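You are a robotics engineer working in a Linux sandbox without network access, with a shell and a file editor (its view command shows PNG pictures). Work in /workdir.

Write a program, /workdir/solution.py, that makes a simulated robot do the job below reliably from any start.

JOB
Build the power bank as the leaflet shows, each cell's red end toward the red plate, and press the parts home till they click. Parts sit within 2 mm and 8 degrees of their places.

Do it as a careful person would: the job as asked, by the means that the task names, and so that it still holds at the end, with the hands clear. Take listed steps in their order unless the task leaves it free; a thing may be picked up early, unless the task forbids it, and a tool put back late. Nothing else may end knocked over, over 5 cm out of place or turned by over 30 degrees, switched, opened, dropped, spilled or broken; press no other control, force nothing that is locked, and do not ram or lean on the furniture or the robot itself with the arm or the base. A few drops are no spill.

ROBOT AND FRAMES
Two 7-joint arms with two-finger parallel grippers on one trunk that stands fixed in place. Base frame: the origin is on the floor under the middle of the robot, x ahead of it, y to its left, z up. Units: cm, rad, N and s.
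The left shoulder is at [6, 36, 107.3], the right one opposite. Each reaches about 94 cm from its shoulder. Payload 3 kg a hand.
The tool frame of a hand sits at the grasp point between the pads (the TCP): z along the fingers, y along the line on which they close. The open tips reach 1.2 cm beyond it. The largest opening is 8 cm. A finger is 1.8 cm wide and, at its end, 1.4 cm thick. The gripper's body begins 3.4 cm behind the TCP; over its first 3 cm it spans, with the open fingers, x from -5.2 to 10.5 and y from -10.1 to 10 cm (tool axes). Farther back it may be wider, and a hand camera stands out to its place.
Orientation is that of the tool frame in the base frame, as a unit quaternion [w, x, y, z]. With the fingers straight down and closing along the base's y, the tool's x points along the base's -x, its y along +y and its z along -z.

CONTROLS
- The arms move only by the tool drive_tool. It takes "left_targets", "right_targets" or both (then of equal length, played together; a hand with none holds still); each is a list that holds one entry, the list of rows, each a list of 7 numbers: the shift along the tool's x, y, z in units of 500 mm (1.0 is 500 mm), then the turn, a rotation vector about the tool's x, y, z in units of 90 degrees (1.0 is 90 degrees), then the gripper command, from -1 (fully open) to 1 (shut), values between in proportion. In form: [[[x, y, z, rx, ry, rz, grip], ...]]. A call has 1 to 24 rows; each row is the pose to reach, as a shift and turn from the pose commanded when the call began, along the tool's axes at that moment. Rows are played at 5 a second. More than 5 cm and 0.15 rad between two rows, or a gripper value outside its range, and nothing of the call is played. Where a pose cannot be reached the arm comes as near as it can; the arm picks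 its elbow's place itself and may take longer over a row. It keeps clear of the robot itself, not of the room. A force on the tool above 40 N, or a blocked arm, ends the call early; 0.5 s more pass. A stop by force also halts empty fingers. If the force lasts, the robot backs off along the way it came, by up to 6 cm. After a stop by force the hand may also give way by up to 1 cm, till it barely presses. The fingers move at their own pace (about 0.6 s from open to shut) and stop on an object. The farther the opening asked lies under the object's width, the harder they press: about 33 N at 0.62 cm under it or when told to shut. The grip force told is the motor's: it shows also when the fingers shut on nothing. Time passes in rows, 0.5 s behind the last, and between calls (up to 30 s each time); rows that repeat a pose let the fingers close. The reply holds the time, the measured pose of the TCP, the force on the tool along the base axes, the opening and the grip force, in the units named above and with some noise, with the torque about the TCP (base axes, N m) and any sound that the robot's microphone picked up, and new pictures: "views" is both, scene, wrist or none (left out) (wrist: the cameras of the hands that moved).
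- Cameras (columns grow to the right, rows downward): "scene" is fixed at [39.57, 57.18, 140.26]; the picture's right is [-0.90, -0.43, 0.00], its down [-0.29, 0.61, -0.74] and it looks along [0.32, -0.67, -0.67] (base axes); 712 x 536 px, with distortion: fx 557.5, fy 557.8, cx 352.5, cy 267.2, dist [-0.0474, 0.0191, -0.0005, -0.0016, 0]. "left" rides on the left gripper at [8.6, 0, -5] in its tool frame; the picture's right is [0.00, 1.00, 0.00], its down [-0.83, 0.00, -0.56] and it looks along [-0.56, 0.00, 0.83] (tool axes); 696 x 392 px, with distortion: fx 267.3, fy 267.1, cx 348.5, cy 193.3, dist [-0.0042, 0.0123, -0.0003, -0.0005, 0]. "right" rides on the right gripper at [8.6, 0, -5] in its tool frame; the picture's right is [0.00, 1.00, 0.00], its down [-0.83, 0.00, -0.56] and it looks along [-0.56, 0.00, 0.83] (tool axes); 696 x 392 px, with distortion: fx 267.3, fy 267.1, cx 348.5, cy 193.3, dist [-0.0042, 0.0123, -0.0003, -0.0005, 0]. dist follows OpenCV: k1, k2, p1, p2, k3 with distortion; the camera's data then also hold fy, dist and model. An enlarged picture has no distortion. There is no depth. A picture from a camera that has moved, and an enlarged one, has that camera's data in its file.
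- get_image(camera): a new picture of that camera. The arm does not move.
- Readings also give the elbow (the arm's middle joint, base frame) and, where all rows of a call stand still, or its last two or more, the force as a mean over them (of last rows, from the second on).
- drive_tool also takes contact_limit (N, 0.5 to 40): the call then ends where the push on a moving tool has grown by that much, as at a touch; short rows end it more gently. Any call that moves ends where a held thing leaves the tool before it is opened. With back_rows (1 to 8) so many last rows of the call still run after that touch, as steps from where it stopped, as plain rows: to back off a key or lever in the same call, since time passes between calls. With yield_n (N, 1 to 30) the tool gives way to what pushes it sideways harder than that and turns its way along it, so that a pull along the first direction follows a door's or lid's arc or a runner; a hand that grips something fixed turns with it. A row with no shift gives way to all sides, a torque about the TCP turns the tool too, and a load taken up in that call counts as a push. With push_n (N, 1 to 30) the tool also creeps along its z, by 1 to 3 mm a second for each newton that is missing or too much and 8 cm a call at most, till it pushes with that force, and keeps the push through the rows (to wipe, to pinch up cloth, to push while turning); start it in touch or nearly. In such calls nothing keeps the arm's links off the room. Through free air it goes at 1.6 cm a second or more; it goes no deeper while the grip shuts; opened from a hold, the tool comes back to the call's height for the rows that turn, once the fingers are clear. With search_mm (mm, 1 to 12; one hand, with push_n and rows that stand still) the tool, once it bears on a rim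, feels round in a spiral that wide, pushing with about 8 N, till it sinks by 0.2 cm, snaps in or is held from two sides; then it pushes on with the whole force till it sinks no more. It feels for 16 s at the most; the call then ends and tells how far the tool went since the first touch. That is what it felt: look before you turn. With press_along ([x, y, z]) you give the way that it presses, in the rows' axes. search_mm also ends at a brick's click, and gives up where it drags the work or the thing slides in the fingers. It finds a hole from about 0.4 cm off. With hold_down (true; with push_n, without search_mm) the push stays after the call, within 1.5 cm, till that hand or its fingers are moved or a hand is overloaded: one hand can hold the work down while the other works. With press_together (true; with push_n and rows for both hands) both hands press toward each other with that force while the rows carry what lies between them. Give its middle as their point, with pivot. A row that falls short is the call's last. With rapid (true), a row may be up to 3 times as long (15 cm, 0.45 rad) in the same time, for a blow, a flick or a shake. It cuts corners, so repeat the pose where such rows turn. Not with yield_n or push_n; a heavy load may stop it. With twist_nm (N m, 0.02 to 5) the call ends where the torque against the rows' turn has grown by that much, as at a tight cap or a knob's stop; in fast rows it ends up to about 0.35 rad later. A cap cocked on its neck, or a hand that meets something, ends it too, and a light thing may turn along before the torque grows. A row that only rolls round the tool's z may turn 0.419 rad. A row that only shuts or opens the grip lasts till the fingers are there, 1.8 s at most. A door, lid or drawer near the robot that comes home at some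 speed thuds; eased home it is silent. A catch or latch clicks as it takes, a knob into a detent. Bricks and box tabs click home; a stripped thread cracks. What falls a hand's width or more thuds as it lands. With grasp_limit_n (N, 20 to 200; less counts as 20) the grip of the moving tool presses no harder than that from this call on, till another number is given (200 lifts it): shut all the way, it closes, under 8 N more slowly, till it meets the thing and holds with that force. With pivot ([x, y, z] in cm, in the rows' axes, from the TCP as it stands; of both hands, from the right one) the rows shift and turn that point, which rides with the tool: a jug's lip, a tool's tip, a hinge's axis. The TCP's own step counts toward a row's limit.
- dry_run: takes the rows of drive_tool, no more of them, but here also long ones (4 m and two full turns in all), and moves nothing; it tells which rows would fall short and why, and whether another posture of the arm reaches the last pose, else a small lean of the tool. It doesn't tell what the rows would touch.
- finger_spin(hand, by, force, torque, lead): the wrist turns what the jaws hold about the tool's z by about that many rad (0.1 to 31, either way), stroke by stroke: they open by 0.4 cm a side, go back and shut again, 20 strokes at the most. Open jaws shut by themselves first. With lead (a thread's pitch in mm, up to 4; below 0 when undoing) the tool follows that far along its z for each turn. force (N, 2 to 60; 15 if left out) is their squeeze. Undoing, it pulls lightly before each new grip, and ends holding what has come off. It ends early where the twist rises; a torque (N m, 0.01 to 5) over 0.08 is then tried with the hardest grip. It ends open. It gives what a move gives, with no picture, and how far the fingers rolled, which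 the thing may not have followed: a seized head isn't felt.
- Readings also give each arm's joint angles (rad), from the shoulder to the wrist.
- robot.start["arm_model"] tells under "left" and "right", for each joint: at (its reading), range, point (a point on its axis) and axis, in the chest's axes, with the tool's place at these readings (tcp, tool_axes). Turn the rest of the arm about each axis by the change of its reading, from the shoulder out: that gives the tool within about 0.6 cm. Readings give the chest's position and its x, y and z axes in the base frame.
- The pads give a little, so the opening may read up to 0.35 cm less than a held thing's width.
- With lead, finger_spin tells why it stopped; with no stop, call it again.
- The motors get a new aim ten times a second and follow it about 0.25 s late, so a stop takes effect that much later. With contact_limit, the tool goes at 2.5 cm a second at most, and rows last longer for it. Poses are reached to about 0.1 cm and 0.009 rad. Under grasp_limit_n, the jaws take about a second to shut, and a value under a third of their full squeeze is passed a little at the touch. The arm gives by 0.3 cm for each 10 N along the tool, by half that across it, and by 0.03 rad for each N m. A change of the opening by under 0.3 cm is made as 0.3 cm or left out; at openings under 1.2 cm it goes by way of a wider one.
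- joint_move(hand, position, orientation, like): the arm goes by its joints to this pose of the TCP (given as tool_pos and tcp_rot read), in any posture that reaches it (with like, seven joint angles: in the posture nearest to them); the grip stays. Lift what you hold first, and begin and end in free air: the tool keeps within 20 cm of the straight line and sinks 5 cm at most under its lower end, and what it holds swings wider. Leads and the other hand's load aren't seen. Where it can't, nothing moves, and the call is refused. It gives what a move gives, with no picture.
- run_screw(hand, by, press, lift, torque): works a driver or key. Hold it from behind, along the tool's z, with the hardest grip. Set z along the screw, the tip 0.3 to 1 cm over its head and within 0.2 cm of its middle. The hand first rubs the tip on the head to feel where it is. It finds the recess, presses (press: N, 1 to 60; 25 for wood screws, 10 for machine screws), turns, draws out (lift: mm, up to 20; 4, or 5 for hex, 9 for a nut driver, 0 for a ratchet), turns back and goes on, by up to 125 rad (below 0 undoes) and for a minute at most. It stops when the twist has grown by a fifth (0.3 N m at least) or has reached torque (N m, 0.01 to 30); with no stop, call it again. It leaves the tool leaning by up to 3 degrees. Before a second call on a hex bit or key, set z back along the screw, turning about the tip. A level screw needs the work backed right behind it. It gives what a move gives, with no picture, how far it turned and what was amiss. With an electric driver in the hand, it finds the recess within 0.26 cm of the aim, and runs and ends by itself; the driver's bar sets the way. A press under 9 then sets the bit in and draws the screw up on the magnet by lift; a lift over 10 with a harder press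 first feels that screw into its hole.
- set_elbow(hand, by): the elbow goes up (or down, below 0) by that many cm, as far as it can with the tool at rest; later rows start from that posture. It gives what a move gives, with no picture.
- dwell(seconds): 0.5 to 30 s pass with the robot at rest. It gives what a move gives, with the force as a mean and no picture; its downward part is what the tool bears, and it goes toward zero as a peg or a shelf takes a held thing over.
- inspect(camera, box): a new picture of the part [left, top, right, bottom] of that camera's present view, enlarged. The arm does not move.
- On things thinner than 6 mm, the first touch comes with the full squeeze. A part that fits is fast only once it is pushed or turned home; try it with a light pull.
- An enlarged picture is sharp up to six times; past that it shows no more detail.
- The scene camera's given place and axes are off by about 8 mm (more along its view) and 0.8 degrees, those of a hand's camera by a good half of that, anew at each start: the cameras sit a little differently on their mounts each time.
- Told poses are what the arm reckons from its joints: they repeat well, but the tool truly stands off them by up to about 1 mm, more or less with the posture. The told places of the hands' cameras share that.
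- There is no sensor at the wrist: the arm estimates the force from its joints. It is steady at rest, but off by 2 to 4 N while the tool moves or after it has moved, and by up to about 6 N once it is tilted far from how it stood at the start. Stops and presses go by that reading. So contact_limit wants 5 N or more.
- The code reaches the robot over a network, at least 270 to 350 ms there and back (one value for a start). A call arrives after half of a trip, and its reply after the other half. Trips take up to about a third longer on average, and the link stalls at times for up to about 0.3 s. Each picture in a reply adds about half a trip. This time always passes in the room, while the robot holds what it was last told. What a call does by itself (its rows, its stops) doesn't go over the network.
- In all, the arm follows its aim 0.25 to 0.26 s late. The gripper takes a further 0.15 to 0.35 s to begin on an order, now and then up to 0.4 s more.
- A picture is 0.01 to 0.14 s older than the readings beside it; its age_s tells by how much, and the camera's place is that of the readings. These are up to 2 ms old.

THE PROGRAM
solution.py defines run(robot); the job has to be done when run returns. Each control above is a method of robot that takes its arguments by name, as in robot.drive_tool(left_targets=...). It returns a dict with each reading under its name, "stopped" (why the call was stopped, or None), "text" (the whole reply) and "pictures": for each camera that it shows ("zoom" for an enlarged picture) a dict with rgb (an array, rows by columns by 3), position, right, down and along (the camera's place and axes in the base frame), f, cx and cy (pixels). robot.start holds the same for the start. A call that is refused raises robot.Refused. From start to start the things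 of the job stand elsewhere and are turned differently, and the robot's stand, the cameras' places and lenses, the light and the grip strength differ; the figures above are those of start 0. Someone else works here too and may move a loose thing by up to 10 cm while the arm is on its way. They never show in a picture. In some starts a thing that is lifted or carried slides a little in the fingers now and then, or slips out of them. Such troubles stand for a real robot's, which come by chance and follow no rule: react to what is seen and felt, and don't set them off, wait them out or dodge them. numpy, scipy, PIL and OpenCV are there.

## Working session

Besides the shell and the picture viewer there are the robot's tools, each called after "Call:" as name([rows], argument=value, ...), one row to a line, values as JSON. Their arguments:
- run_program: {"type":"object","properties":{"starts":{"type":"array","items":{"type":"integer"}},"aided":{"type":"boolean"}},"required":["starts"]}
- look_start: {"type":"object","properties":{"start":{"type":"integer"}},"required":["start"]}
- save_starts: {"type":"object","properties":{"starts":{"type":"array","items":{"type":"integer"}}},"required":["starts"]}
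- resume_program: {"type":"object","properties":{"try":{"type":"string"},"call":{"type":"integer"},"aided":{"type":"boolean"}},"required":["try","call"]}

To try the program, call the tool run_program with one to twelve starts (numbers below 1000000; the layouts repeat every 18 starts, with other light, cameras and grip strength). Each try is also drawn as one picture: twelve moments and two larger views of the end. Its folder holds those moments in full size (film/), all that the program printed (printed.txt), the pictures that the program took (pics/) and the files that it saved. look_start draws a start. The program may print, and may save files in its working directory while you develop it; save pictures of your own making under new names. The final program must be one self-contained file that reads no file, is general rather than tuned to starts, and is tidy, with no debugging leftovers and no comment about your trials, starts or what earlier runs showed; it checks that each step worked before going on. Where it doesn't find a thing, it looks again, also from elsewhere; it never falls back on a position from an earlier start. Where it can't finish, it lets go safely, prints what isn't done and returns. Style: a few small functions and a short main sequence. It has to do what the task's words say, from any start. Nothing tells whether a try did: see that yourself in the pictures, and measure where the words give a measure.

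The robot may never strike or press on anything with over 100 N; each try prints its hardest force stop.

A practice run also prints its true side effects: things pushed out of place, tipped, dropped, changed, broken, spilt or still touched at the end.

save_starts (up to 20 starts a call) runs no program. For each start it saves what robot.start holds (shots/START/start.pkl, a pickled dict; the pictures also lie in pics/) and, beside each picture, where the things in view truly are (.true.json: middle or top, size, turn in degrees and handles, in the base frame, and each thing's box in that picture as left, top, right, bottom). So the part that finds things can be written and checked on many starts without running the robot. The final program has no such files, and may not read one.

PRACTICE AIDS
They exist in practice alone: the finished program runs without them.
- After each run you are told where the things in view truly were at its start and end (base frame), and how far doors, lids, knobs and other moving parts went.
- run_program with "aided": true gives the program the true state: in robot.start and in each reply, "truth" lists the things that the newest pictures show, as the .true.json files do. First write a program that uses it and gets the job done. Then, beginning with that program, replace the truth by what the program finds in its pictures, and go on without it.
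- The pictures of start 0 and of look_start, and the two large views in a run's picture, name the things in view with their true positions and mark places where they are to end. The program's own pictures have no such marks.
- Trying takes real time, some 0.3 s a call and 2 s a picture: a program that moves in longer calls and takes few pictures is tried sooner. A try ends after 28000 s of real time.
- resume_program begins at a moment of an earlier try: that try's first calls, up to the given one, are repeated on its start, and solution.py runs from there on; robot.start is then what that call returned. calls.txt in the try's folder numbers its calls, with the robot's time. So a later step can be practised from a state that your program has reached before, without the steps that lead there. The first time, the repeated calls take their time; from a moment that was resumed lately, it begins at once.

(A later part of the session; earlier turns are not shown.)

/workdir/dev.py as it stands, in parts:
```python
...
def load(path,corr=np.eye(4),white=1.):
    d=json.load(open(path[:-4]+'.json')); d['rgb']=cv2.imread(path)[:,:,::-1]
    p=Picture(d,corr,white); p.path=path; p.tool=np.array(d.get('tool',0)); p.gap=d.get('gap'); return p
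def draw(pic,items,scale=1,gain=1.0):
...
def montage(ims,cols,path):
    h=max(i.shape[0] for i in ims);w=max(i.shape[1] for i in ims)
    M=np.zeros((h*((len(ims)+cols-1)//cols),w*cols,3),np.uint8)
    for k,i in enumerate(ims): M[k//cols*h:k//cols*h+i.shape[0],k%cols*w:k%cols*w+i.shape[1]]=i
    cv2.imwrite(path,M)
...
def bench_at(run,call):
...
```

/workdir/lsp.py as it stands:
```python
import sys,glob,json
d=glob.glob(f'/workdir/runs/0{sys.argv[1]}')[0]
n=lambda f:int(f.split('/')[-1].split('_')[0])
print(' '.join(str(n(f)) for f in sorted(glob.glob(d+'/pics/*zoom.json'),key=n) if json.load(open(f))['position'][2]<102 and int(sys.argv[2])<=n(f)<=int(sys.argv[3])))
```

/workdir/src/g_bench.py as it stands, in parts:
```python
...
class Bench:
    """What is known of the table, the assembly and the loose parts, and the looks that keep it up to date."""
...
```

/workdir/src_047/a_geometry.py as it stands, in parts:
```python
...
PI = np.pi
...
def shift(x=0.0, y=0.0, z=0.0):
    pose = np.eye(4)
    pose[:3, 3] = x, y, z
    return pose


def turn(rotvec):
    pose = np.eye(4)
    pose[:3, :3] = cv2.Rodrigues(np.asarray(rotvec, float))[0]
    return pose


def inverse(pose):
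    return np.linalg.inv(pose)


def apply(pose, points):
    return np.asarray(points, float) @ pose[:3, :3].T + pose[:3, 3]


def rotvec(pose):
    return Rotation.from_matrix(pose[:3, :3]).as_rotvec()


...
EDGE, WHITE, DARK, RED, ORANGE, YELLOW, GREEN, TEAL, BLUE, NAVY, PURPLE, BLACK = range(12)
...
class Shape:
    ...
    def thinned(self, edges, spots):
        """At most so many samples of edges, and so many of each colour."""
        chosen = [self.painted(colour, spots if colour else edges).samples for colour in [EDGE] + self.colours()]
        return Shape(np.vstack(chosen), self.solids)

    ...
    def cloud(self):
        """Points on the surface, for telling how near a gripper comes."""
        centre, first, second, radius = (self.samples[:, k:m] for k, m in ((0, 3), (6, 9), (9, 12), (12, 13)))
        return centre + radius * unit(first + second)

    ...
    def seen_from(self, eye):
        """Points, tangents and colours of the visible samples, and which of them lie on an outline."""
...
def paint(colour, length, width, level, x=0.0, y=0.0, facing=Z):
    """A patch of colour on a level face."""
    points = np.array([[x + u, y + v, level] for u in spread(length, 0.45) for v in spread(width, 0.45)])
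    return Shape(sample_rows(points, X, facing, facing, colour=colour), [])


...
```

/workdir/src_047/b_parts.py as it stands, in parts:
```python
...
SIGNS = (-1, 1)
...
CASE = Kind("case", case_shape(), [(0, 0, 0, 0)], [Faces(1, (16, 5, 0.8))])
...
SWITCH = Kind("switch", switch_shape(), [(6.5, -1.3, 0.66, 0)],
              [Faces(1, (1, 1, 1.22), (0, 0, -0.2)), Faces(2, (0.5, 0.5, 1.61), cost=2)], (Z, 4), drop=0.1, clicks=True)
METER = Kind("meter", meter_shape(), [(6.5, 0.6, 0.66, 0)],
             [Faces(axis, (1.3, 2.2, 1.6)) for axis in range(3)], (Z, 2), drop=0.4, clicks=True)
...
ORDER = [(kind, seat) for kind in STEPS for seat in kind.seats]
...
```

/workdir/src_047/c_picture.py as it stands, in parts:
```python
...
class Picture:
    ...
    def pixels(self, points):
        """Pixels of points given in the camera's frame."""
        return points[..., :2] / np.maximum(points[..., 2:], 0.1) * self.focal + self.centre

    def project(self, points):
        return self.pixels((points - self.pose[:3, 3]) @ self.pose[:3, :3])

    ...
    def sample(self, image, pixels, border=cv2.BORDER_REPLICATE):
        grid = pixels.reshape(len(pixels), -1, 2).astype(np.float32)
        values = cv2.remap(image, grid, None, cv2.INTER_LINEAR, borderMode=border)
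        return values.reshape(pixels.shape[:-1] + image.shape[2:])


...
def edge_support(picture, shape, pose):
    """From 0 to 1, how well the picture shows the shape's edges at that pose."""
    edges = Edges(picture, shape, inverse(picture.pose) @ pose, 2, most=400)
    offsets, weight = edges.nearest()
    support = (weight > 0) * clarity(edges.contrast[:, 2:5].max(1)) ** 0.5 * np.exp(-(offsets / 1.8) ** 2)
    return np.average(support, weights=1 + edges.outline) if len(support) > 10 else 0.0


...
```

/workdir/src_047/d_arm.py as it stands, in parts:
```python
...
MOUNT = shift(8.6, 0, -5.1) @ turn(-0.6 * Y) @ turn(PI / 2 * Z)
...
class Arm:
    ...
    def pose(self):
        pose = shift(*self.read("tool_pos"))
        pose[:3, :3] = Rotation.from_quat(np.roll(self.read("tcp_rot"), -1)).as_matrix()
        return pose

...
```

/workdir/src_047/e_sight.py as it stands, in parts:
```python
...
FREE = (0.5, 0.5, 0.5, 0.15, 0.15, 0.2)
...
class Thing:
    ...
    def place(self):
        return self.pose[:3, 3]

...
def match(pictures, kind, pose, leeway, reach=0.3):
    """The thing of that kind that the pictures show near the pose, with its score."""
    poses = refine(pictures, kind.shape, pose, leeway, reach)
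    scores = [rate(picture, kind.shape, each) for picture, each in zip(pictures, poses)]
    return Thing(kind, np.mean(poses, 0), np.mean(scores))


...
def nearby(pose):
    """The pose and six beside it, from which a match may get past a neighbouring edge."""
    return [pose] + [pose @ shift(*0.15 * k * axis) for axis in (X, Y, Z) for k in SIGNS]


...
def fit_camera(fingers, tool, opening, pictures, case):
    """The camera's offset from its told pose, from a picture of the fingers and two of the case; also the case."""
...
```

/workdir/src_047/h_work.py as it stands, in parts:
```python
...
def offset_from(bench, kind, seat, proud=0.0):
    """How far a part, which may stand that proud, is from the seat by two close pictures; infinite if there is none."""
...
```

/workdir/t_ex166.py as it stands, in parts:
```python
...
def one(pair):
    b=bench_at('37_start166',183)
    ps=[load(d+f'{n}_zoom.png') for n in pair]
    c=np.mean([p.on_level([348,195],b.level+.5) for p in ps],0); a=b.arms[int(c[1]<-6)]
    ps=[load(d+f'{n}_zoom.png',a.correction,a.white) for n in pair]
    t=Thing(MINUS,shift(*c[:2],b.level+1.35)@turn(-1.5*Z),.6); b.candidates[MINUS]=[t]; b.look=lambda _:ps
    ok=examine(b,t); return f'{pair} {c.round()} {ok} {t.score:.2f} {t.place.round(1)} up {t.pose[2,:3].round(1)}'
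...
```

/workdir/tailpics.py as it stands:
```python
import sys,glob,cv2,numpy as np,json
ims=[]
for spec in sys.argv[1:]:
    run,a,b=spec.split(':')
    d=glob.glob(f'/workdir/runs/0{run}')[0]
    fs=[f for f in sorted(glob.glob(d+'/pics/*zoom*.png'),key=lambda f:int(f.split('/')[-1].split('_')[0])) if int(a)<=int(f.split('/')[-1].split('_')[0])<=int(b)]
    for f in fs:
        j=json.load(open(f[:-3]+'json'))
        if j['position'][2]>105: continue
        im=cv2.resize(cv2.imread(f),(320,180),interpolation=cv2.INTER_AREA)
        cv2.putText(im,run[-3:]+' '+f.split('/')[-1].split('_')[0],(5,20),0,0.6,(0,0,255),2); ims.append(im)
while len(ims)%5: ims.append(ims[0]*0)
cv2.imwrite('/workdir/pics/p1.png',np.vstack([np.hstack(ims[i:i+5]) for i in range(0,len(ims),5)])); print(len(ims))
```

View /workdir/pics/p1.png

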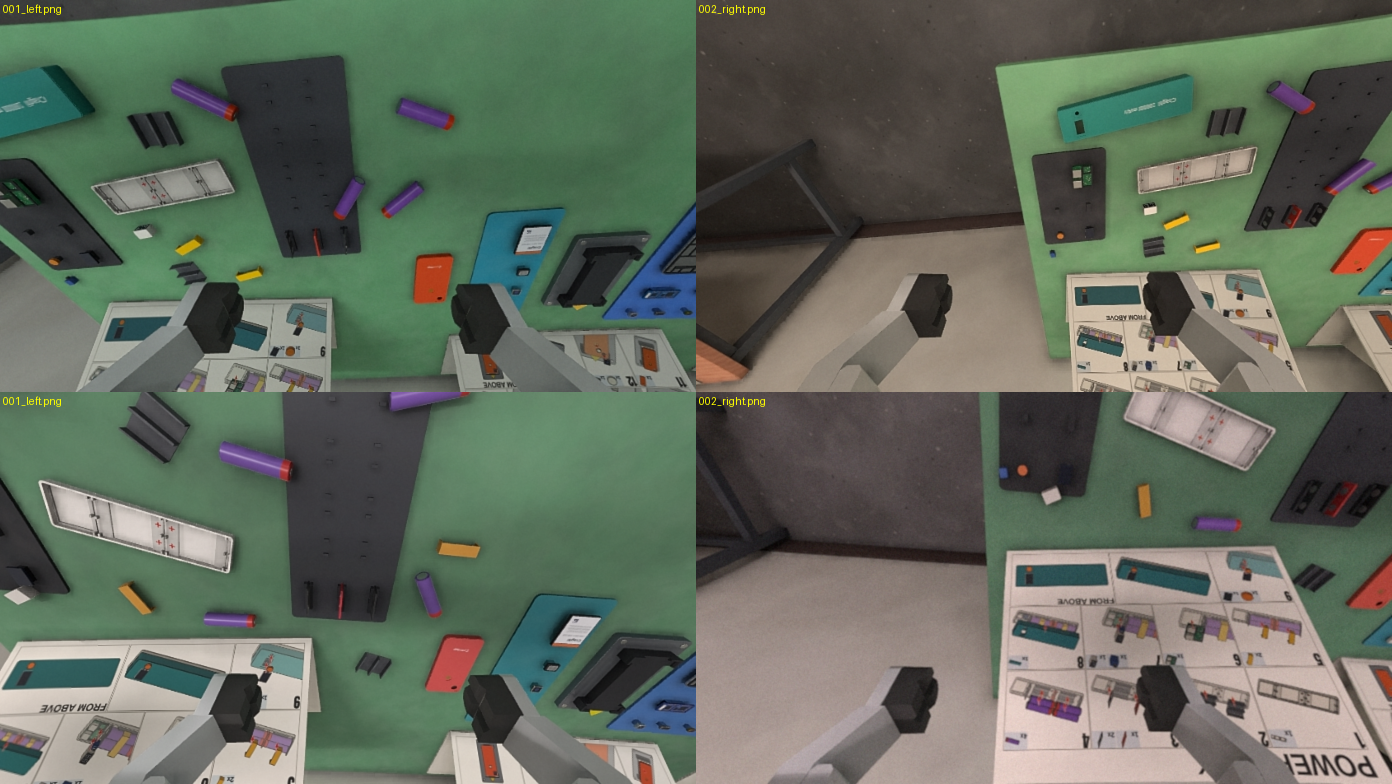

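```bash
cd /workdir && cat > t_cast2.py <<'E'
from dev import *
import pickle
R=[];ims=[]
for r in sorted(glob.glob('runs/0*_start*')):
    if int(r[5:8])<20 or not os.path.exists(r+'/pics/001_left.png'): continue
    bs=sorted(glob.glob(r+'/b*.pkl'))
    try: b=bench_at(r[5:],int(bs[0].split('/b')[-1][:-4])); W=[a.white for a in b.arms]
    except Exception as e: W=[np.full(3,np.nan)]*2
    if '182' in r: W[1]=np.array([1.14,.977,.885])
    for f,w in zip(('001_left','002_right'),W):
        p=load(f'{r}/pics/{f}.png')
        pts=np.array([(0.9,k*y,z) for k in SIGNS for y in np.linspace(5,6,5) for z in np.linspace(-2.2,-1.2,5)])
        px=p.pixels(apply(inverse(MOUNT),pts)); s=p.sample(p.rgb,px); t=np.median(s/s.mean(1,keepdims=True),0)
        im=p.rgb[:,:,::-1].astype(np.uint8).copy()
        for u in px: cv2.circle(im,tuple(int(v) for v in u),1,(0,0,255))
        ims.append(np.hstack([im[290:,80:250],im[290:,446:616]]))
        R.append((r[5:],f,t,w,1-min(w/t)/max(w/t),1-min(w)/max(w),np.median(s)))
print(len(R)); print('resid sat',np.nanpercentile([x[4] for x in R],[0,50,90,100]),'raw',np.nanpercentile([x[5] for x in R],[0,50,90,100]))
print(np.nanpercentile([x[3]/x[2] for x in R],[0,10,50,90,100],axis=0)); print(np.percentile([x[2] for x in R],[0,10,50,90,100],axis=0))
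print([x for x in R if '182' in x[0]])
montage(ims[-40:],4,'pics/p1.png')
E
python3 t_cast2.py
```

```text
Traceback (most recent call last):
  File "/workdir/t_cast2.py", line 11, in <module>
    p=load(f'{r}/pics/{f}.png')
  File "/workdir/dev.py", line 7, in load
    d=json.load(open(path[:-4]+'.json')); d['rgb']=cv2.imread(path)[:,:,::-1]
                ~~~~^^^^^^^^^^^^^^^^^^^
FileNotFoundError: [Errno 2] No such file or directory: 'runs/023_start105/pics/002_right.json'
```

View /workdir/pics/p1.png

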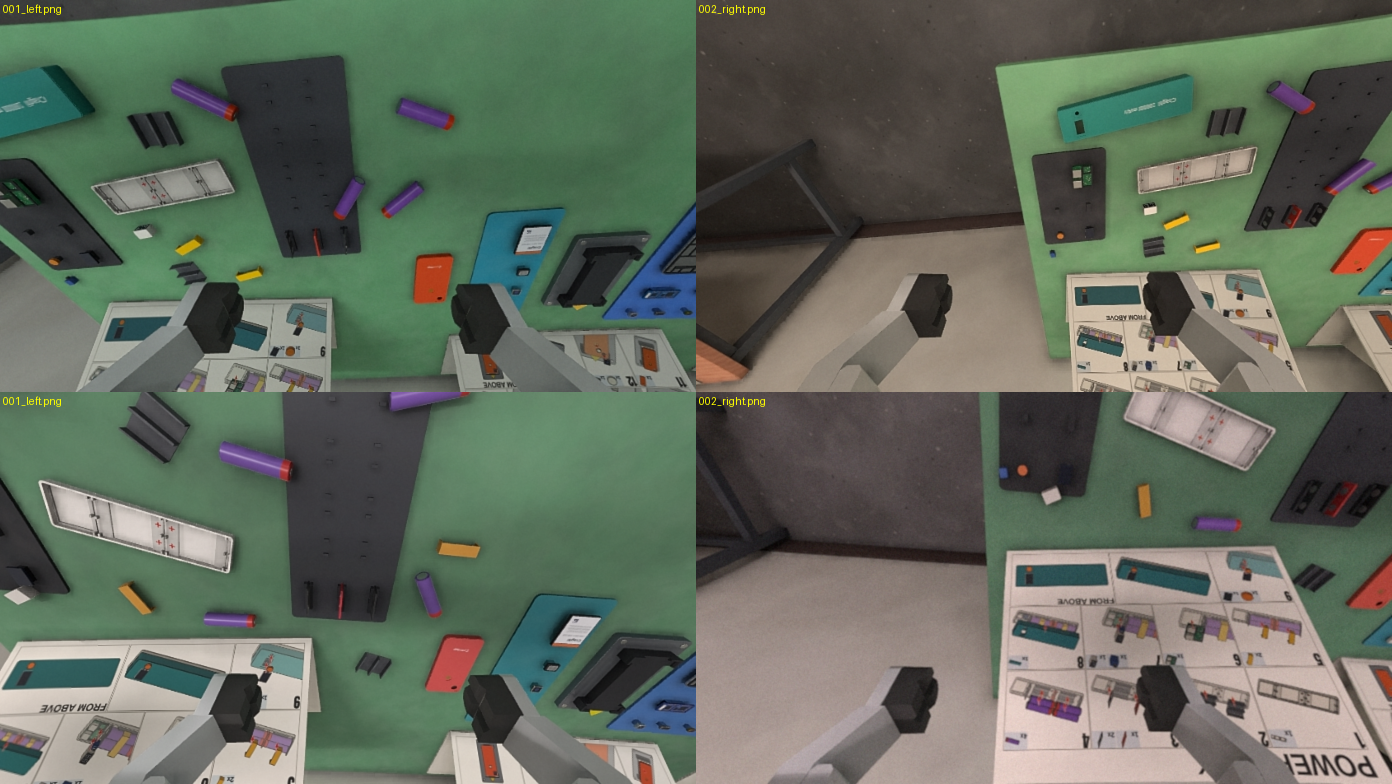

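```bash
cd /workdir && sed -i "s#/pics/001_left.png'): continue#/pics/002_right.png'): continue#" t_cast2.py && python3 t_cast2.py
```

```text
164
resid sat [0.014 0.069 0.126 0.155] raw [0.006 0.072 0.129 0.224]
[[0.937 0.92  0.899]
 [0.976 0.964 0.934]
 [1.015 0.998 0.978]
 [1.067 1.05  1.035]
 [1.092 1.085 1.093]]
[[0.87  0.96  0.876]
 [0.962 0.98  0.949]
 [1.003 1.008 0.991]
 [1.035 1.042 1.025]
 [1.127 1.076 1.058]]
[('047_start182', '001_left', array([0.978, 1.029, 0.993], dtype=float32), array([nan, nan, nan]), np.float64(nan), np.float64(nan), np.float32(115.984375)), ('047_start182', '002_right', array([1.079, 1.006, 0.915], dtype=float32), array([1.14 , 0.977, 0.885]), np.float64(0.08482863774419258), np.float64(0.2236842105263157), np.float32(134.60254))]
```

View /workdir/pics/p1.png

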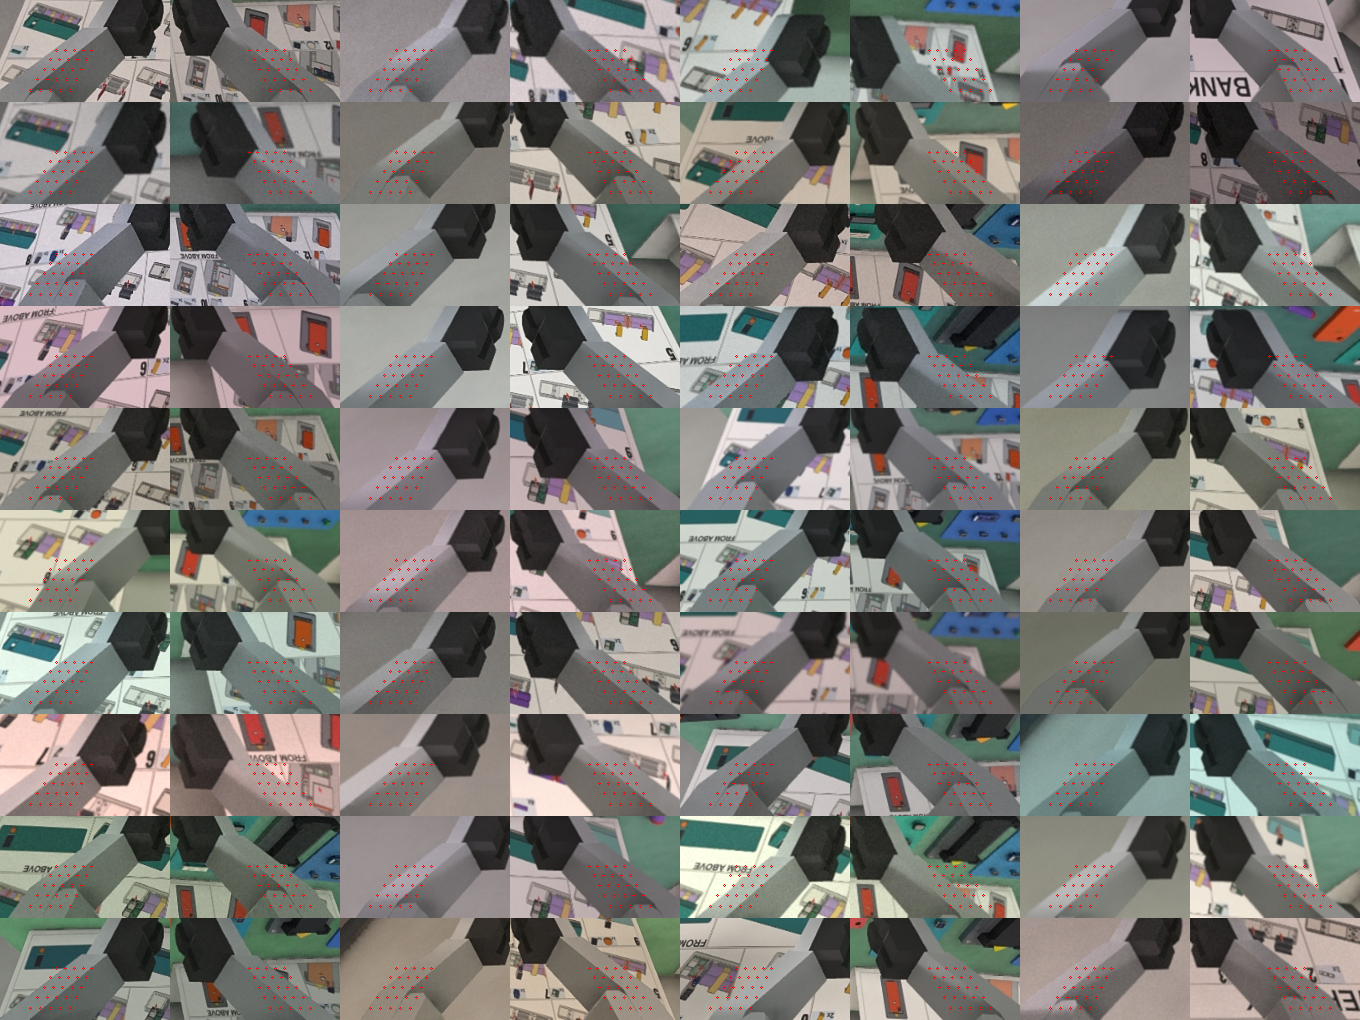

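```bash
cd /workdir && cat >> t_cast2.py <<'E'
G=[x for x in R if np.isfinite(x[3]).all()]
A=np.array([x[2] for x in G]);B=np.array([x[3] for x in G])
print([np.corrcoef(A[:,k],B[:,k])[0,1].round(2) for k in range(3)])
for x in G[-34:]: print(x[0],x[1][4],x[2],x[3],x[3]/x[2])
E
python3 t_cast2.py | tail -35
```

```text
[np.float64(0.52), np.float64(0.1), np.float64(0.48)]
030_start147 r [0.989 1.006 1.004] [0.993 1.025 0.982] [1.004 1.018 0.978]
030_start148 l [1.039 1.037 0.924] [1.031 1.009 0.961] [0.992 0.973 1.04 ]
030_start148 r [1.02  1.042 0.943] [1.037 1.011 0.953] [1.017 0.971 1.011]
030_start149 l [0.959 1.044 0.997] [1.035 1.056 0.909] [1.079 1.011 0.912]
030_start149 r [1.012 1.055 0.938] [1.041 1.05  0.909] [1.029 0.995 0.969]
030_start150 l [0.944 1.032 1.023] [1.017 0.997 0.988] [1.077 0.966 0.966]
030_start150 r [1.018 1.002 0.977] [1.072 0.986 0.942] [1.053 0.984 0.964]
030_start151 l [1.05  0.992 0.951] [1.026 0.978 0.997] [0.976 0.986 1.048]
030_start151 r [0.963 1.068 0.969] [1.004 0.987 1.01 ] [1.042 0.925 1.042]
037_start160 l [1.007 1.002 0.991] [0.986 1.046 0.968] [0.979 1.044 0.977]
037_start160 r [0.996 0.981 1.022] [0.969 1.064 0.968] [0.972 1.085 0.947]
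037_start165 l [0.977 1.018 1.004] [0.97  1.051 0.979] [0.993 1.033 0.975]
037_start165 r [1.003 0.981 1.016] [1.005 1.045 0.949] [1.002 1.065 0.934]
037_start166 l [0.98  0.998 1.022] [1.021 0.997 0.983] [1.042 0.999 0.962]
037_start166 r [1.012 1.018 0.971] [1.054 0.998 0.949] [1.042 0.98  0.977]
037_start167 l [1.034 1.013 0.949] [1.023 1.01  0.967] [0.989 0.996 1.018]
037_start167 r [1.028 0.973 0.997] [1.015 1.013 0.972] [0.987 1.041 0.975]
045_start168 l [0.969 0.983 1.046] [0.968 1.    1.031] [0.999 1.018 0.986]
045_start168 r [0.974 1.011 1.013] [0.995 1.003 1.002] [1.022 0.992 0.989]
045_start169 l [1.037 0.995 0.966] [1.007 1.013 0.98 ] [0.971 1.018 1.015]
045_start169 r [0.97  1.021 1.011] [1.018 1.01  0.972] [1.05  0.989 0.961]
045_start170 l [1.041 0.961 0.997] [1.01 1.01 0.98] [0.97  1.052 0.983]
045_start170 r [0.967 1.01  1.025] [0.974 1.022 1.004] [1.007 1.012 0.98 ]
045_start171 l [0.945 1.009 1.05 ] [1.019 0.953 1.028] [1.079 0.945 0.979]
045_start171 r [0.961 0.996 1.043] [1.029 0.963 1.008] [1.071 0.967 0.967]
045_start172 l [1.003 1.022 0.975] [1.082 1.006 0.911] [1.079 0.985 0.934]
045_start172 r [1.022 0.965 1.017] [1.069 1.017 0.915] [1.046 1.054 0.899]
045_start173 l [0.984 0.986 1.032] [1.019 1.035 0.945] [1.036 1.05  0.916]
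045_start173 r [1.007 1.027 0.966] [1.041 1.049 0.911] [1.033 1.021 0.943]
045_start174 l [1.011 1.039 0.948] [0.992 1.025 0.981] [0.982 0.987 1.035]
045_start174 r [1.042 0.963 0.992] [1.008 1.021 0.971] [0.968 1.06  0.979]
045_start175 l [0.954 1.025 1.02 ] [1.03  0.975 0.995] [1.079 0.951 0.976]
045_start175 r [1.016 0.999 0.985] [1.055 0.976 0.969] [1.039 0.977 0.983]
047_start182 r [1.079 1.006 0.915] [1.14  0.977 0.885] [1.057 0.971 0.967]
```

```bash
cd /workdir && cat t_hue.py; cat devtail.py | head -120; nproc; df -h . | tail -1
```

```text
from dev import *
import sys
from multiprocessing import Pool
def job(run):
    out={}
    try: F=fits(run)
    except Exception: return run,out
    for f in F:
        if not f['tag'].startswith(('examine','seated')) : continue
        k=KINDS[f['kind']]; T=np.array(f['pose'])
        for n in f['pics']:
            try: p=pic(run,n)
            except Exception: continue
            es=edge_support(p,k.shape,locate(p,k.shape,T,KNOWN)) if f['score']<.6 else 1
            if es<.7: continue
            points,_,colours,_=k.shape.thinned(0,150).seen_from(apply(inverse(T),p.pose[:3,3]))
            px,sh=p.project(apply(T,points)),p.shows(apply(T,points))
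            hsv=cv2.cvtColor(cv2.GaussianBlur(p.rgb,(0,0),.9),cv2.COLOR_RGB2HSV)
            for c in np.unique(colours[sh]):
                m=sh&(colours==c)
                q=np.round(px[m]).astype(int); v=hsv[q[:,1],q[:,0]]
                if c==RED: v[:,0]=(v[:,0]+180)%360-180
                share=p.sample(p.colours[c],px[m]).mean()
                if f['tag'].startswith('examine'): out.setdefault((k.name,int(c)),[]).append([*np.median(v,0),share])
    return run,out
if __name__=='__main__':
    runs=[os.path.basename(d)[1:] for d in sorted(glob.glob('runs/0[23]*_start*')) if os.path.exists(d+'/fits.jsonl') and os.path.exists(d+'/p001.png')]
    R=dict(Pool(6).map(job,runs,1))
    import pickle; pickle.dump(R,open('hues.pkl','wb'))
    print(len(runs))

# ======== dev instrumentation
import json,time,sys,pickle,os
np.set_printoptions(precision=2,suppress=True,linewidth=200)
_G=dict(n=0,t0=time.time(),sim=0,truth=[],bench=None,depth=0)
def log(*a): print(f"[{_G['sim']:.0f}|{time.time()-_G['t0']:.0f}]",*a,flush=True)
class _Rob:
    def __init__(s,r): s.r=r; s.start=r.start; s.Refused=r.Refused; s.n=int(RESUME.split('/b')[-1][:-4]) if RESUME else 0
    def __getattr__(s,k):
        def f(**kw):
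            s.n+=1; _G['call']=s.n
            rep=getattr(s.r,k)(**kw)
            _G['sim']=rep.get('time_s',_G['sim'])
            _G.get('F',[]).append(rep)
            if rep.get('truth'): _G['truth']=rep['truth']
            if k not in('inspect','get_image'):
                h=kw.get('hand') or ('left' if 'left_targets' in kw else 'right')
                open('q.txt','a').write(f"{s.n} {k} {h} {rep.get(h+'_joint angles')} {rep.get(h+'_elbow')} {rep.get(h+'_tool_pos')} {rep.get(h+'_tcp_rot')} {rep['time_s']}\n")
                ex={q:v for q,v in rep.items() if q not in s.start and q not in('text','stopped','pictures','truth') and 'joints allow' not in q and 'mean force' not in q and 'stop' not in q}
                ln=[l for l in rep['text'].split('\n') if l.split(':')[0] not in rep]
                if ex or (rep['stopped'] and 'as was asked' not in rep['stopped']) or ln: log('   REPLY',s.n,str(rep['stopped'])[:80],ex,ln)
            return rep
        return f
def _err(a,b):
    d=inverse(a)@b; return f"d={d[:3,3]} r={np.degrees(rotvec(d)).round(1)}"
_photo=Arm.photo
def _ph(self,*a,**k):
    p=_photo(self,*a,**k); _G['n']+=1; p.id=_G['n']; T=p.told
    cv2.imwrite(f'p{p.id:03}.png',np.clip(p.rgb*self.white+.5,0,255).astype(np.uint8)[:,:,::-1])
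    json.dump(dict(position=T[:3,3].tolist(),right=T[:3,0].tolist(),down=T[:3,1].tolist(),along=T[:3,2].tolist(),f=p.focal,cx=p.centre[0],cy=p.centre[1],tool=self.pose().tolist(),gap=float(self.read('finger_gap')),corr=self.correction.tolist(),white=np.array(self.white).tolist(),truth=_G['truth'],call=_G['call']),open(f'p{p.id:03}.json','w'))
    return p
Arm.photo=_ph
def _rec(tag,pics,kind,before,after,score):
    b=_G['bench']
    with open('fits.jsonl','a') as f: f.write(json.dumps(dict(tag=tag,pics=[p.id for p in pics],kind=kind,before=before.tolist(),pose=after.tolist(),score=float(score),case=b.case.pose.tolist(),fitted=[(k.name,s.tolist()) for k,s in b.fitted]))+'\n')
    c=[t['centre'] for t in _G['truth'] if np.linalg.norm(np.array(t['centre'])-after[:3,3])<1 and kind.split()[0] in t['name']]
    log(f"  {tag} {kind} p{[p.id for p in pics]} s={score:.2f} dw={(after-before)[:3,3]} r={np.degrees(rotvec(inverse(before)@after)).round(1)}",f"true_err={after[:3,3]-c[0]}" if c else '')
_match=match
def match(pictures,kind,pose,*a,**k):
    t=_match(pictures,kind,pose,*a,**k); who=sys._getframe(1).f_code.co_name
    _G['last']=max(_G.get('last',0),t.score)
    return t
_sight=sight_held
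def sight_held(move,*a):
    b=move.arm.pose()@inverse(move.grasp); _G['last']=0; p=_sight(move,*a)
    _rec('held',[p],move.thing.kind.name,b,move.arm.pose()@inverse(move.grasp),_G['last']); return p
_track=Bench.case_in
def _tc(self,picture,*a,**k):
    b=q=self.case.pose
    try: q=_track(self,picture,*a,**k); return q
    finally: _rec('track',[picture],'case',b,q,edge_support(picture,built(len(self.fitted)+bool(k)),q))
Bench.case_in=_tc
_loc=locate
def locate(picture,shape,pose,*a):
    q=_loc(picture,shape,pose,*a)
    if sys._getframe(1).f_code.co_name=='pick': _rec('pick',[picture],next(k.name for k in STEPS if k.shape is shape),pose,q,rate(picture,shape,q))
    return q
_mis=misfit
def misfit(t,pose):
    if sys._getframe(1).f_code.co_name=='offset_from': C=_G['bench'].case.pose; _rec('seated',_G['look'],t.kind.name,C@pose,C@t.pose,t.score)
    return _mis(t,pose)
_off=offset_from
def offset_from(*a):
    r=_off(*a)
    if r>.15: log(f'  OFFSET {r:.2f} p[{_G["n"]}]')
    return r
_look=Bench.look
def _lk(self,*a,**k):
    _G['look']=_look(self,*a,**k); return _G['look']
Bench.look=_lk
_examine=examine
def examine(bench,thing,*a):
    b=thing.pose; s=thing.score; ok=_examine(bench,thing,*a); _rec(f'examine({s:.2f}) up={thing.pose[2,:3]}',_G['look'],thing.kind.name,b,thing.pose,thing.score); return ok
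_plan=plan_move
def plan_move(arms,thing,*a):
    t=time.time(); m=_plan(arms,thing,*a)
    if m:
        A,B=thing.pose@m.grasp,m.goal@m.grasp
        log(f"  plan {thing.kind.name} at {thing.place} {m.arm.name} cost={m.cost:.1f} w={m.width} g={m.grasp[:3,3]} pitch={np.degrees(np.arcsin([A[2,0],B[2,0]])).round()} drop={m.drop:.1f} goal={m.goal[:3,3]} up={m.goal[2,2]:.2f} ({time.time()-t:.1f}s)")
    else: log(f"  plan {thing.kind.name} at {thing.place} none ({time.time()-t:.1f}s)")
    return m
_feel=Arm.feel
def _fl(self,goal,*a,**k):
    e0=(self.pose()-goal)[:3,3]; r=_feel(self,goal,*a,**k); log(f"  feel {sys._getframe(1).f_code.co_name} #{_G['call']} from {e0} end {(self.pose()-goal)[:3,3]} r={np.degrees(rotvec(inverse(goal)@self.pose())).round(1)} F={self.read('contact_force')} gap={self.read('finger_gap')}"); return r
Arm.feel=_fl
_press=Arm.press
def _pr(self,*a):
    p=self.pose(); _G['F']=[]; r=_press(self,*a); log(f"  press #{_G['call']} F={[f[self.name+'_contact_force'][2] for f in _G.pop('F')]} moved {(self.pose()-p)[:3,3]}"); return r
Arm.press=_pr
_unw=Arm.unwind
def _uw(self):
    q=self.read('joint angles'); _unw(self); log('  unwind',self.name,q,self.read('joint angles'))
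Arm.unwind=_uw
_survey=Bench.survey
def _sv(self):
    _survey(self); log('SURVEY p',_G['n'],'level',round(self.level,2),'case',self.case.place,' | '.join(k.name+' '+' '.join(f'{t.score:.2f}@{t.place[0]:.0f},{t.place[1]:.0f}' for t in v[:self.missing(k)+1]) for k,v in self.candidates.items()))
Bench.survey=_sv
_fit=fit_part
def fit_part(bench,kind,seat):
    log('PART',kind.name,len(bench.fitted),'call',_G['call'])
    _save(bench)
    if len(bench.fitted)>=STOP or time.time()-_G['t0']>LIMIT: raise SystemError('dev stop')
    return _fit(bench,kind,seat)
_K={k.name:k for k in STEPS+(CASE,)}
class _P(pickle.Pickler):
    def persistent_id(s,o): return o.name if isinstance(o,Kind) else 'robot' if isinstance(o,_Rob) else 'Thing' if o is Thing else None
class _U(pickle.Unpickler):
    def persistent_load(s,i): return Thing if i=='Thing' else _K.get(i)
def _save(b):
    _P(open(f"b{_G['call']}.pkl",'wb')).dump((dict(vars(b),arms=[{k:v for k,v in vars(a).items() if k in('correction','white','opening','shunned')} for a in b.arms]),_G['n']))
def _resume(robot,path):
    b=Bench(robot); d,_G['n']=_U(open(path,'rb')).load()
    for a,v in zip(b.arms,d.pop('arms')): vars(a).update(v)
    d.pop('robot'); vars(b).update(d); todo=[(k,s) for k in STEPS for s in k.seats][len(b.fitted):]
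    try:
        for k,s in todo: persist(b,fit_part,k,s)
    except Trouble as e: log(e)
    for a in b.arms: b.park(a)
_init=Bench.__init__
def _in(self,r): _init(self,r); _G['bench']=self
2
/dev/vda        252G   19G   63G  23% /
```

```bash
cd /workdir && python3 lsp.py 47_start183 540 1000; python3 tailpics.py 47_start183:560:760
```

```text
546 548 550 552 554 566 568 570 585 587 589 597 600 606 609 621 623 625 627 640 642 645 647 650 664 666 669 683 685 688 694 697 708 710 721 723 726 728 730 732 758 760 765 767 770 801 803 805 807 809 811 837 839 843 845 848 850 879 881 884 886 890 892 895 926 928 930 932 934 936 962 964 968 971 975 977
40
```

View /workdir/pics/p1.png

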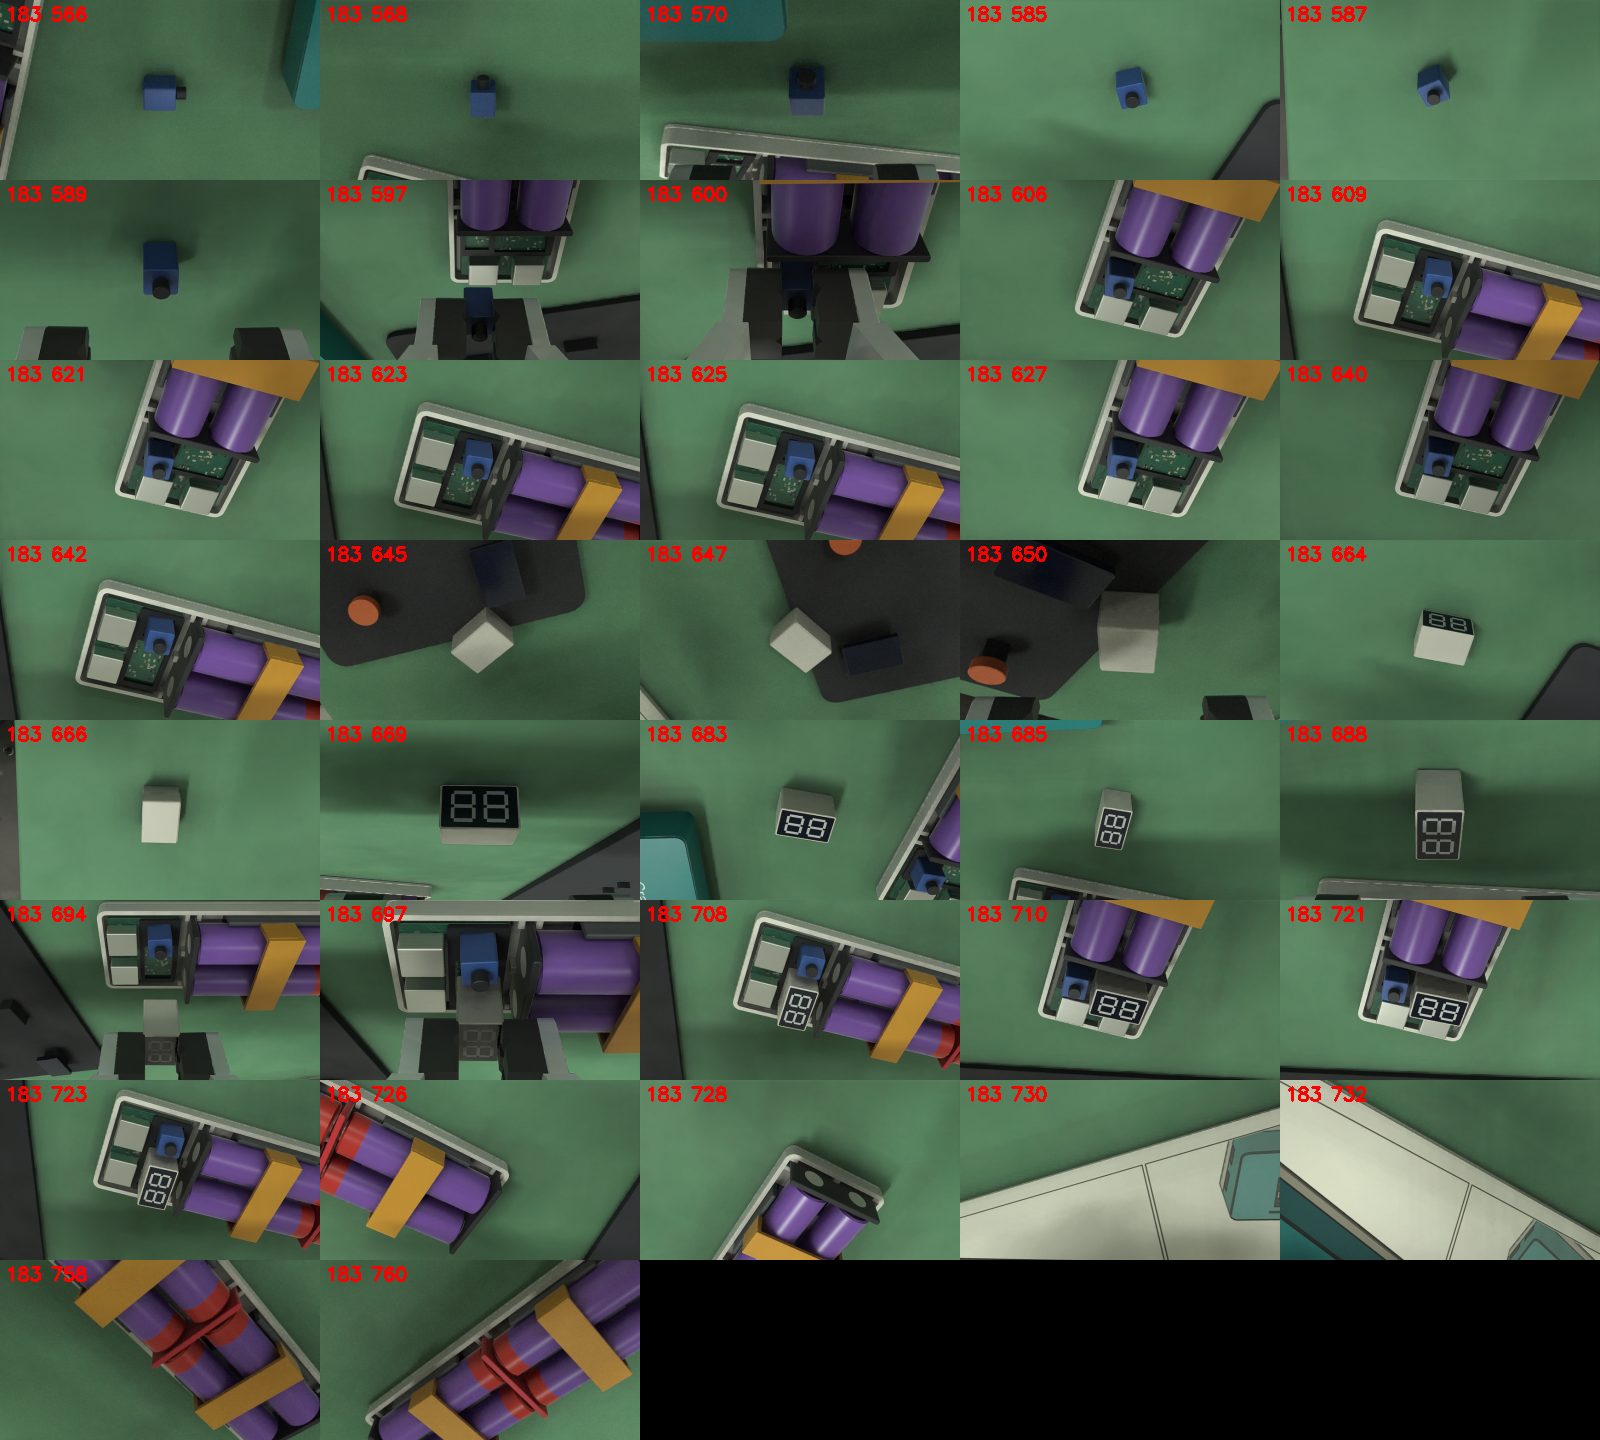

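```bash
cd /workdir && python3 lsp.py 47_start183 0 80; ls runs/047_start183/pics | grep png | sed -n 20,32p | tr '\n' ' '; cat runs/047_start183/pics/001_left.json | tr -d ' \n'; echo; cat runs/047_start183/pics/708_zoom.json | tr -d ' \n'; echo; sed -n 660,700p runs/047_start183/calls.txt | tr '\n' ';'
```

```text
34 38 45 49 80
027_zoom.png 029_zoom.png 032_zoom.png 034_zoom.png 038_zoom.png 042_zoom.png 045_zoom.png 049_zoom.png 052_zoom.png 053_zoom.png 054_zoom.png 055_zoom.png 058_zoom.png {"position":[44.01,23.72,102.75],"right":[0.0,1.0,-0.0019],"down":[0.8275,0.001,0.5614],"along":[0.5614,-0.0017,-0.8275],"f":267.3,"cx":348.5,"cy":193.3,"fy":267.1,"dist":[-0.0042,0.0123,-0.0003,-0.0005,0],"model":"radial","age_s":0.03}
{"position":[44.26,-5.3,89.5],"right":[0.0327,0.9995,0.0026],"down":[0.8248,-0.0284,0.5648],"along":[0.5646,-0.0162,-0.8252],"f":811.8,"cx":314.3,"cy":195.5,"age_s":0.032}
660 1601.4 s inspect;661 1605.9 s drive_tool;662 1606.3 s inspect;663 1613.4 s drive_tool;664 1613.8 s inspect;665 1618.3 s drive_tool;666 1618.7 s inspect;667 1627.9 s drive_tool;668 1628.3 s inspect;669 1632.4 s drive_tool;670 1632.8 s inspect;671 1639.4 s drive_tool;672 1641.0 s drive_tool;673 1644.9 s drive_tool;674 1645.2 s inspect;675 1645.8 s inspect;676 1646.4 s inspect;677 1647.0 s inspect;678 1650.2 s drive_tool;679 1650.6 s inspect;680 1651.2 s inspect;681 1651.7 s inspect;682 1652.3 s inspect;683 1655.8 s drive_tool;684 1657.5 s joint_move;685 1661.0 s drive_tool;686 1661.5 s inspect;687 1662.1 s inspect;688 1662.6 s inspect;689 1663.2 s inspect;690 1666.5 s drive_tool;691 1667.0 s inspect;692 1667.5 s inspect;693 1668.1 s inspect;694 1668.7 s inspect;695 1683.8 s drive_tool;696 1684.2 s inspect;697 1688.7 s drive_tool;698 1689.1 s inspect;699 1698.2 s drive_tool;700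 1700.0 s joint_move;
```

```bash
cd /workdir && cat >> dev.py <<'E'
def calib_final(run,case):
    """Redo the calibration of a run without logs; gives {arm:(correction,white)}, and the case."""
    d=glob.glob(f'/workdir/runs/*{run}')[0]+'/pics/'
    fs=sorted(glob.glob(d+'0[2-5]?_zoom.png')); low=[i for i,f in enumerate(fs) if json.load(open(f[:-3]+'json'))['position'][2]<100]
    out={}
    for name,i in (('right',low[0]),('left',low[2])):
        far,near,fing=(load(fs[k]) for k in (i-1,i,i+1))
        corr,t=fit_camera(fing,fing.told@inverse(shift(8.55,0,-5.05)@turn(-0.595*Y)@turn(PI/2*Z)),2.5,[near,far],Thing(CASE,case))
        px=near.project(apply(t.pose,paint(WHITE,16,3,-.1).cloud())); f=near.sample(near.rgb,px)
        out[name]=corr,np.median(f/f.mean(1,keepdims=True),0); print(name,t.score,t.place,out[name][1],np.median(f))
    return out,t
E
cat > t_183.py <<'E'
from dev import *
C,case=calib_final('47_start183',shift(55.4,.7,74.7)@turn(np.radians(-109)*Z))
b=Bench.__new__(Bench); b.case=case; b.level=case.place[2]-.4
d='runs/047_start183/pics/'; ims=[]
for kind,pairs in ((SWITCH,[(606,609),(621,623),(625,627),(640,642)]),(METER,[(708,710),(721,723)])):
  k=[x[0] for x in ORDER].index(kind); b.fitted=ORDER[:k]; seat=ORDER[k][1]
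  for pair in pairs:
    for arm in C:
      ps=[load(d+f'{n}_zoom.png',*C[arm]) for n in pair]; b.look=lambda _:ps; b.case=Thing(CASE,case.pose)
      try: o=offset_from(b,kind,seat,.16)
      except Trouble as e: print(pair,arm,e); continue
      t=max(match(ps,kind,p,FREE,.2) for p in nearby(b.case.pose@seat))
      print(pair,arm,'off',round(o,2),'score',round(t.score,2),(inverse(b.case.pose@seat)@t.pose)[:3,3],np.degrees(rotvec(inverse(b.case.pose@seat)@t.pose)),[round(edge_support(p,kind.shape,t.pose),2) for p in ps])
      for p in ps:
        points,_,colours,_=kind.shape.thinned(0,150).seen_from(apply(inverse(t.pose),p.pose[:3,3])); px=p.project(apply(t.pose,points))
        hsv=cv2.cvtColor(cv2.GaussianBlur(p.rgb,(0,0),.9),cv2.COLOR_RGB2HSV)
        print('     ',[(int(c),p.sample(p.colours[c],px[colours==c]).mean().round(2),np.median(p.sample(hsv,px[colours==c]),0).round(2)) for c in np.unique(colours)])
        if kind is METER: ims.append(draw(p,[(kind.shape,t.pose)],1,1.5))
montage(ims,2,'pics/p1.png')
E
python3 t_183.py 2>&1 | sed 's/np.float64//g; s/, dtype=float32//g'
```

```text
right 0.7742137945093612 [55.382  0.581 74.751] [1.023 1.047 0.929] 153.68604
left 0.764813465814338 [55.334  0.841 74.742] [1.016 1.041 0.943] 190.93945
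(606, 609) right the case is not where it was
(606, 609) left off 0.06 score 0.79 [-0.06   0.129 -0.036] [-0.602 -0.249  5.377] [(0.76), (0.79)]
      [(2, (1.0), array([220.13,   0.23,  29.54])), (8, (0.75), array([223.31,   0.57,  60.77]))]
      [(2, (1.0), array([219.27,   0.25,  40.72])), (8, (1.0), array([221.89,   0.58,  99.1 ]))]
(621, 623) right the case is not where it was
(621, 623) left off 0.06 score 0.79 [-0.048  0.107 -0.034] [-0.507 -0.414  6.259] [(0.7), (0.74)]
      [(2, (1.0), array([219.83,   0.2 ,  30.95])), (8, (0.92), array([222.48,   0.55,  63.15]))]
      [(2, (1.0), array([218.1 ,   0.23,  36.2 ])), (8, (1.0), array([222.  ,   0.59,  93.6 ]))]
(625, 627) right the case is not where it was
(625, 627) left off 0.06 score 0.82 [ 0.096 -0.003 -0.047] [-0.615 -0.234  5.784] [(0.74), (0.66)]
      [(2, (1.0), array([222.58,   0.23,  39.59])), (8, (1.0), array([221.85,   0.58,  98.84]))]
      [(2, (1.0), array([221.49,   0.22,  33.42])), (8, (0.92), array([222.58,   0.57,  69.05]))]
(640, 642) right the case is not where it was
(640, 642) left off 0.04 score 0.72 [-0.055  0.123 -0.152] [ 0.326 -0.157  3.006] [(0.69), (0.71)]
      [(2, (1.0), array([222.06,   0.22,  23.72])), (8, (0.5), array([223.29,   0.61,  53.31]))]
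      [(2, (1.0), array([221.04,   0.24,  40.85])), (8, (1.0), array([221.96,   0.59,  97.76]))]
(708, 710) right the case is not where it was
(708, 710) left off 0.05 score 0.53 [ 0.093 -0.028 -0.089] [-1.601 -0.875  1.834] [(0.67), (0.6)]
      [(1, (0.33), array([225.07,   0.03,  71.18])), (11, (1.0), array([230.19,   0.16,  47.02]))]
      [(1, (0.0), array([53.1 ,  0.04, 41.14])), (11, (1.0), array([228.23,   0.37,  34.09]))]
(721, 723) right the case is not where it was
(721, 723) left off 0.06 score 0.53 [-0.056  0.102 -0.082] [-1.657 -1.106  2.168] [(0.66), (0.71)]
      [(1, (0.0), array([39.75,  0.04, 45.92])), (11, (1.0), array([228.1 ,   0.36,  37.64]))]
      [(1, (0.33), array([223.69,   0.03,  66.05])), (11, (1.0), array([229.25,   0.17,  44.32]))]
```

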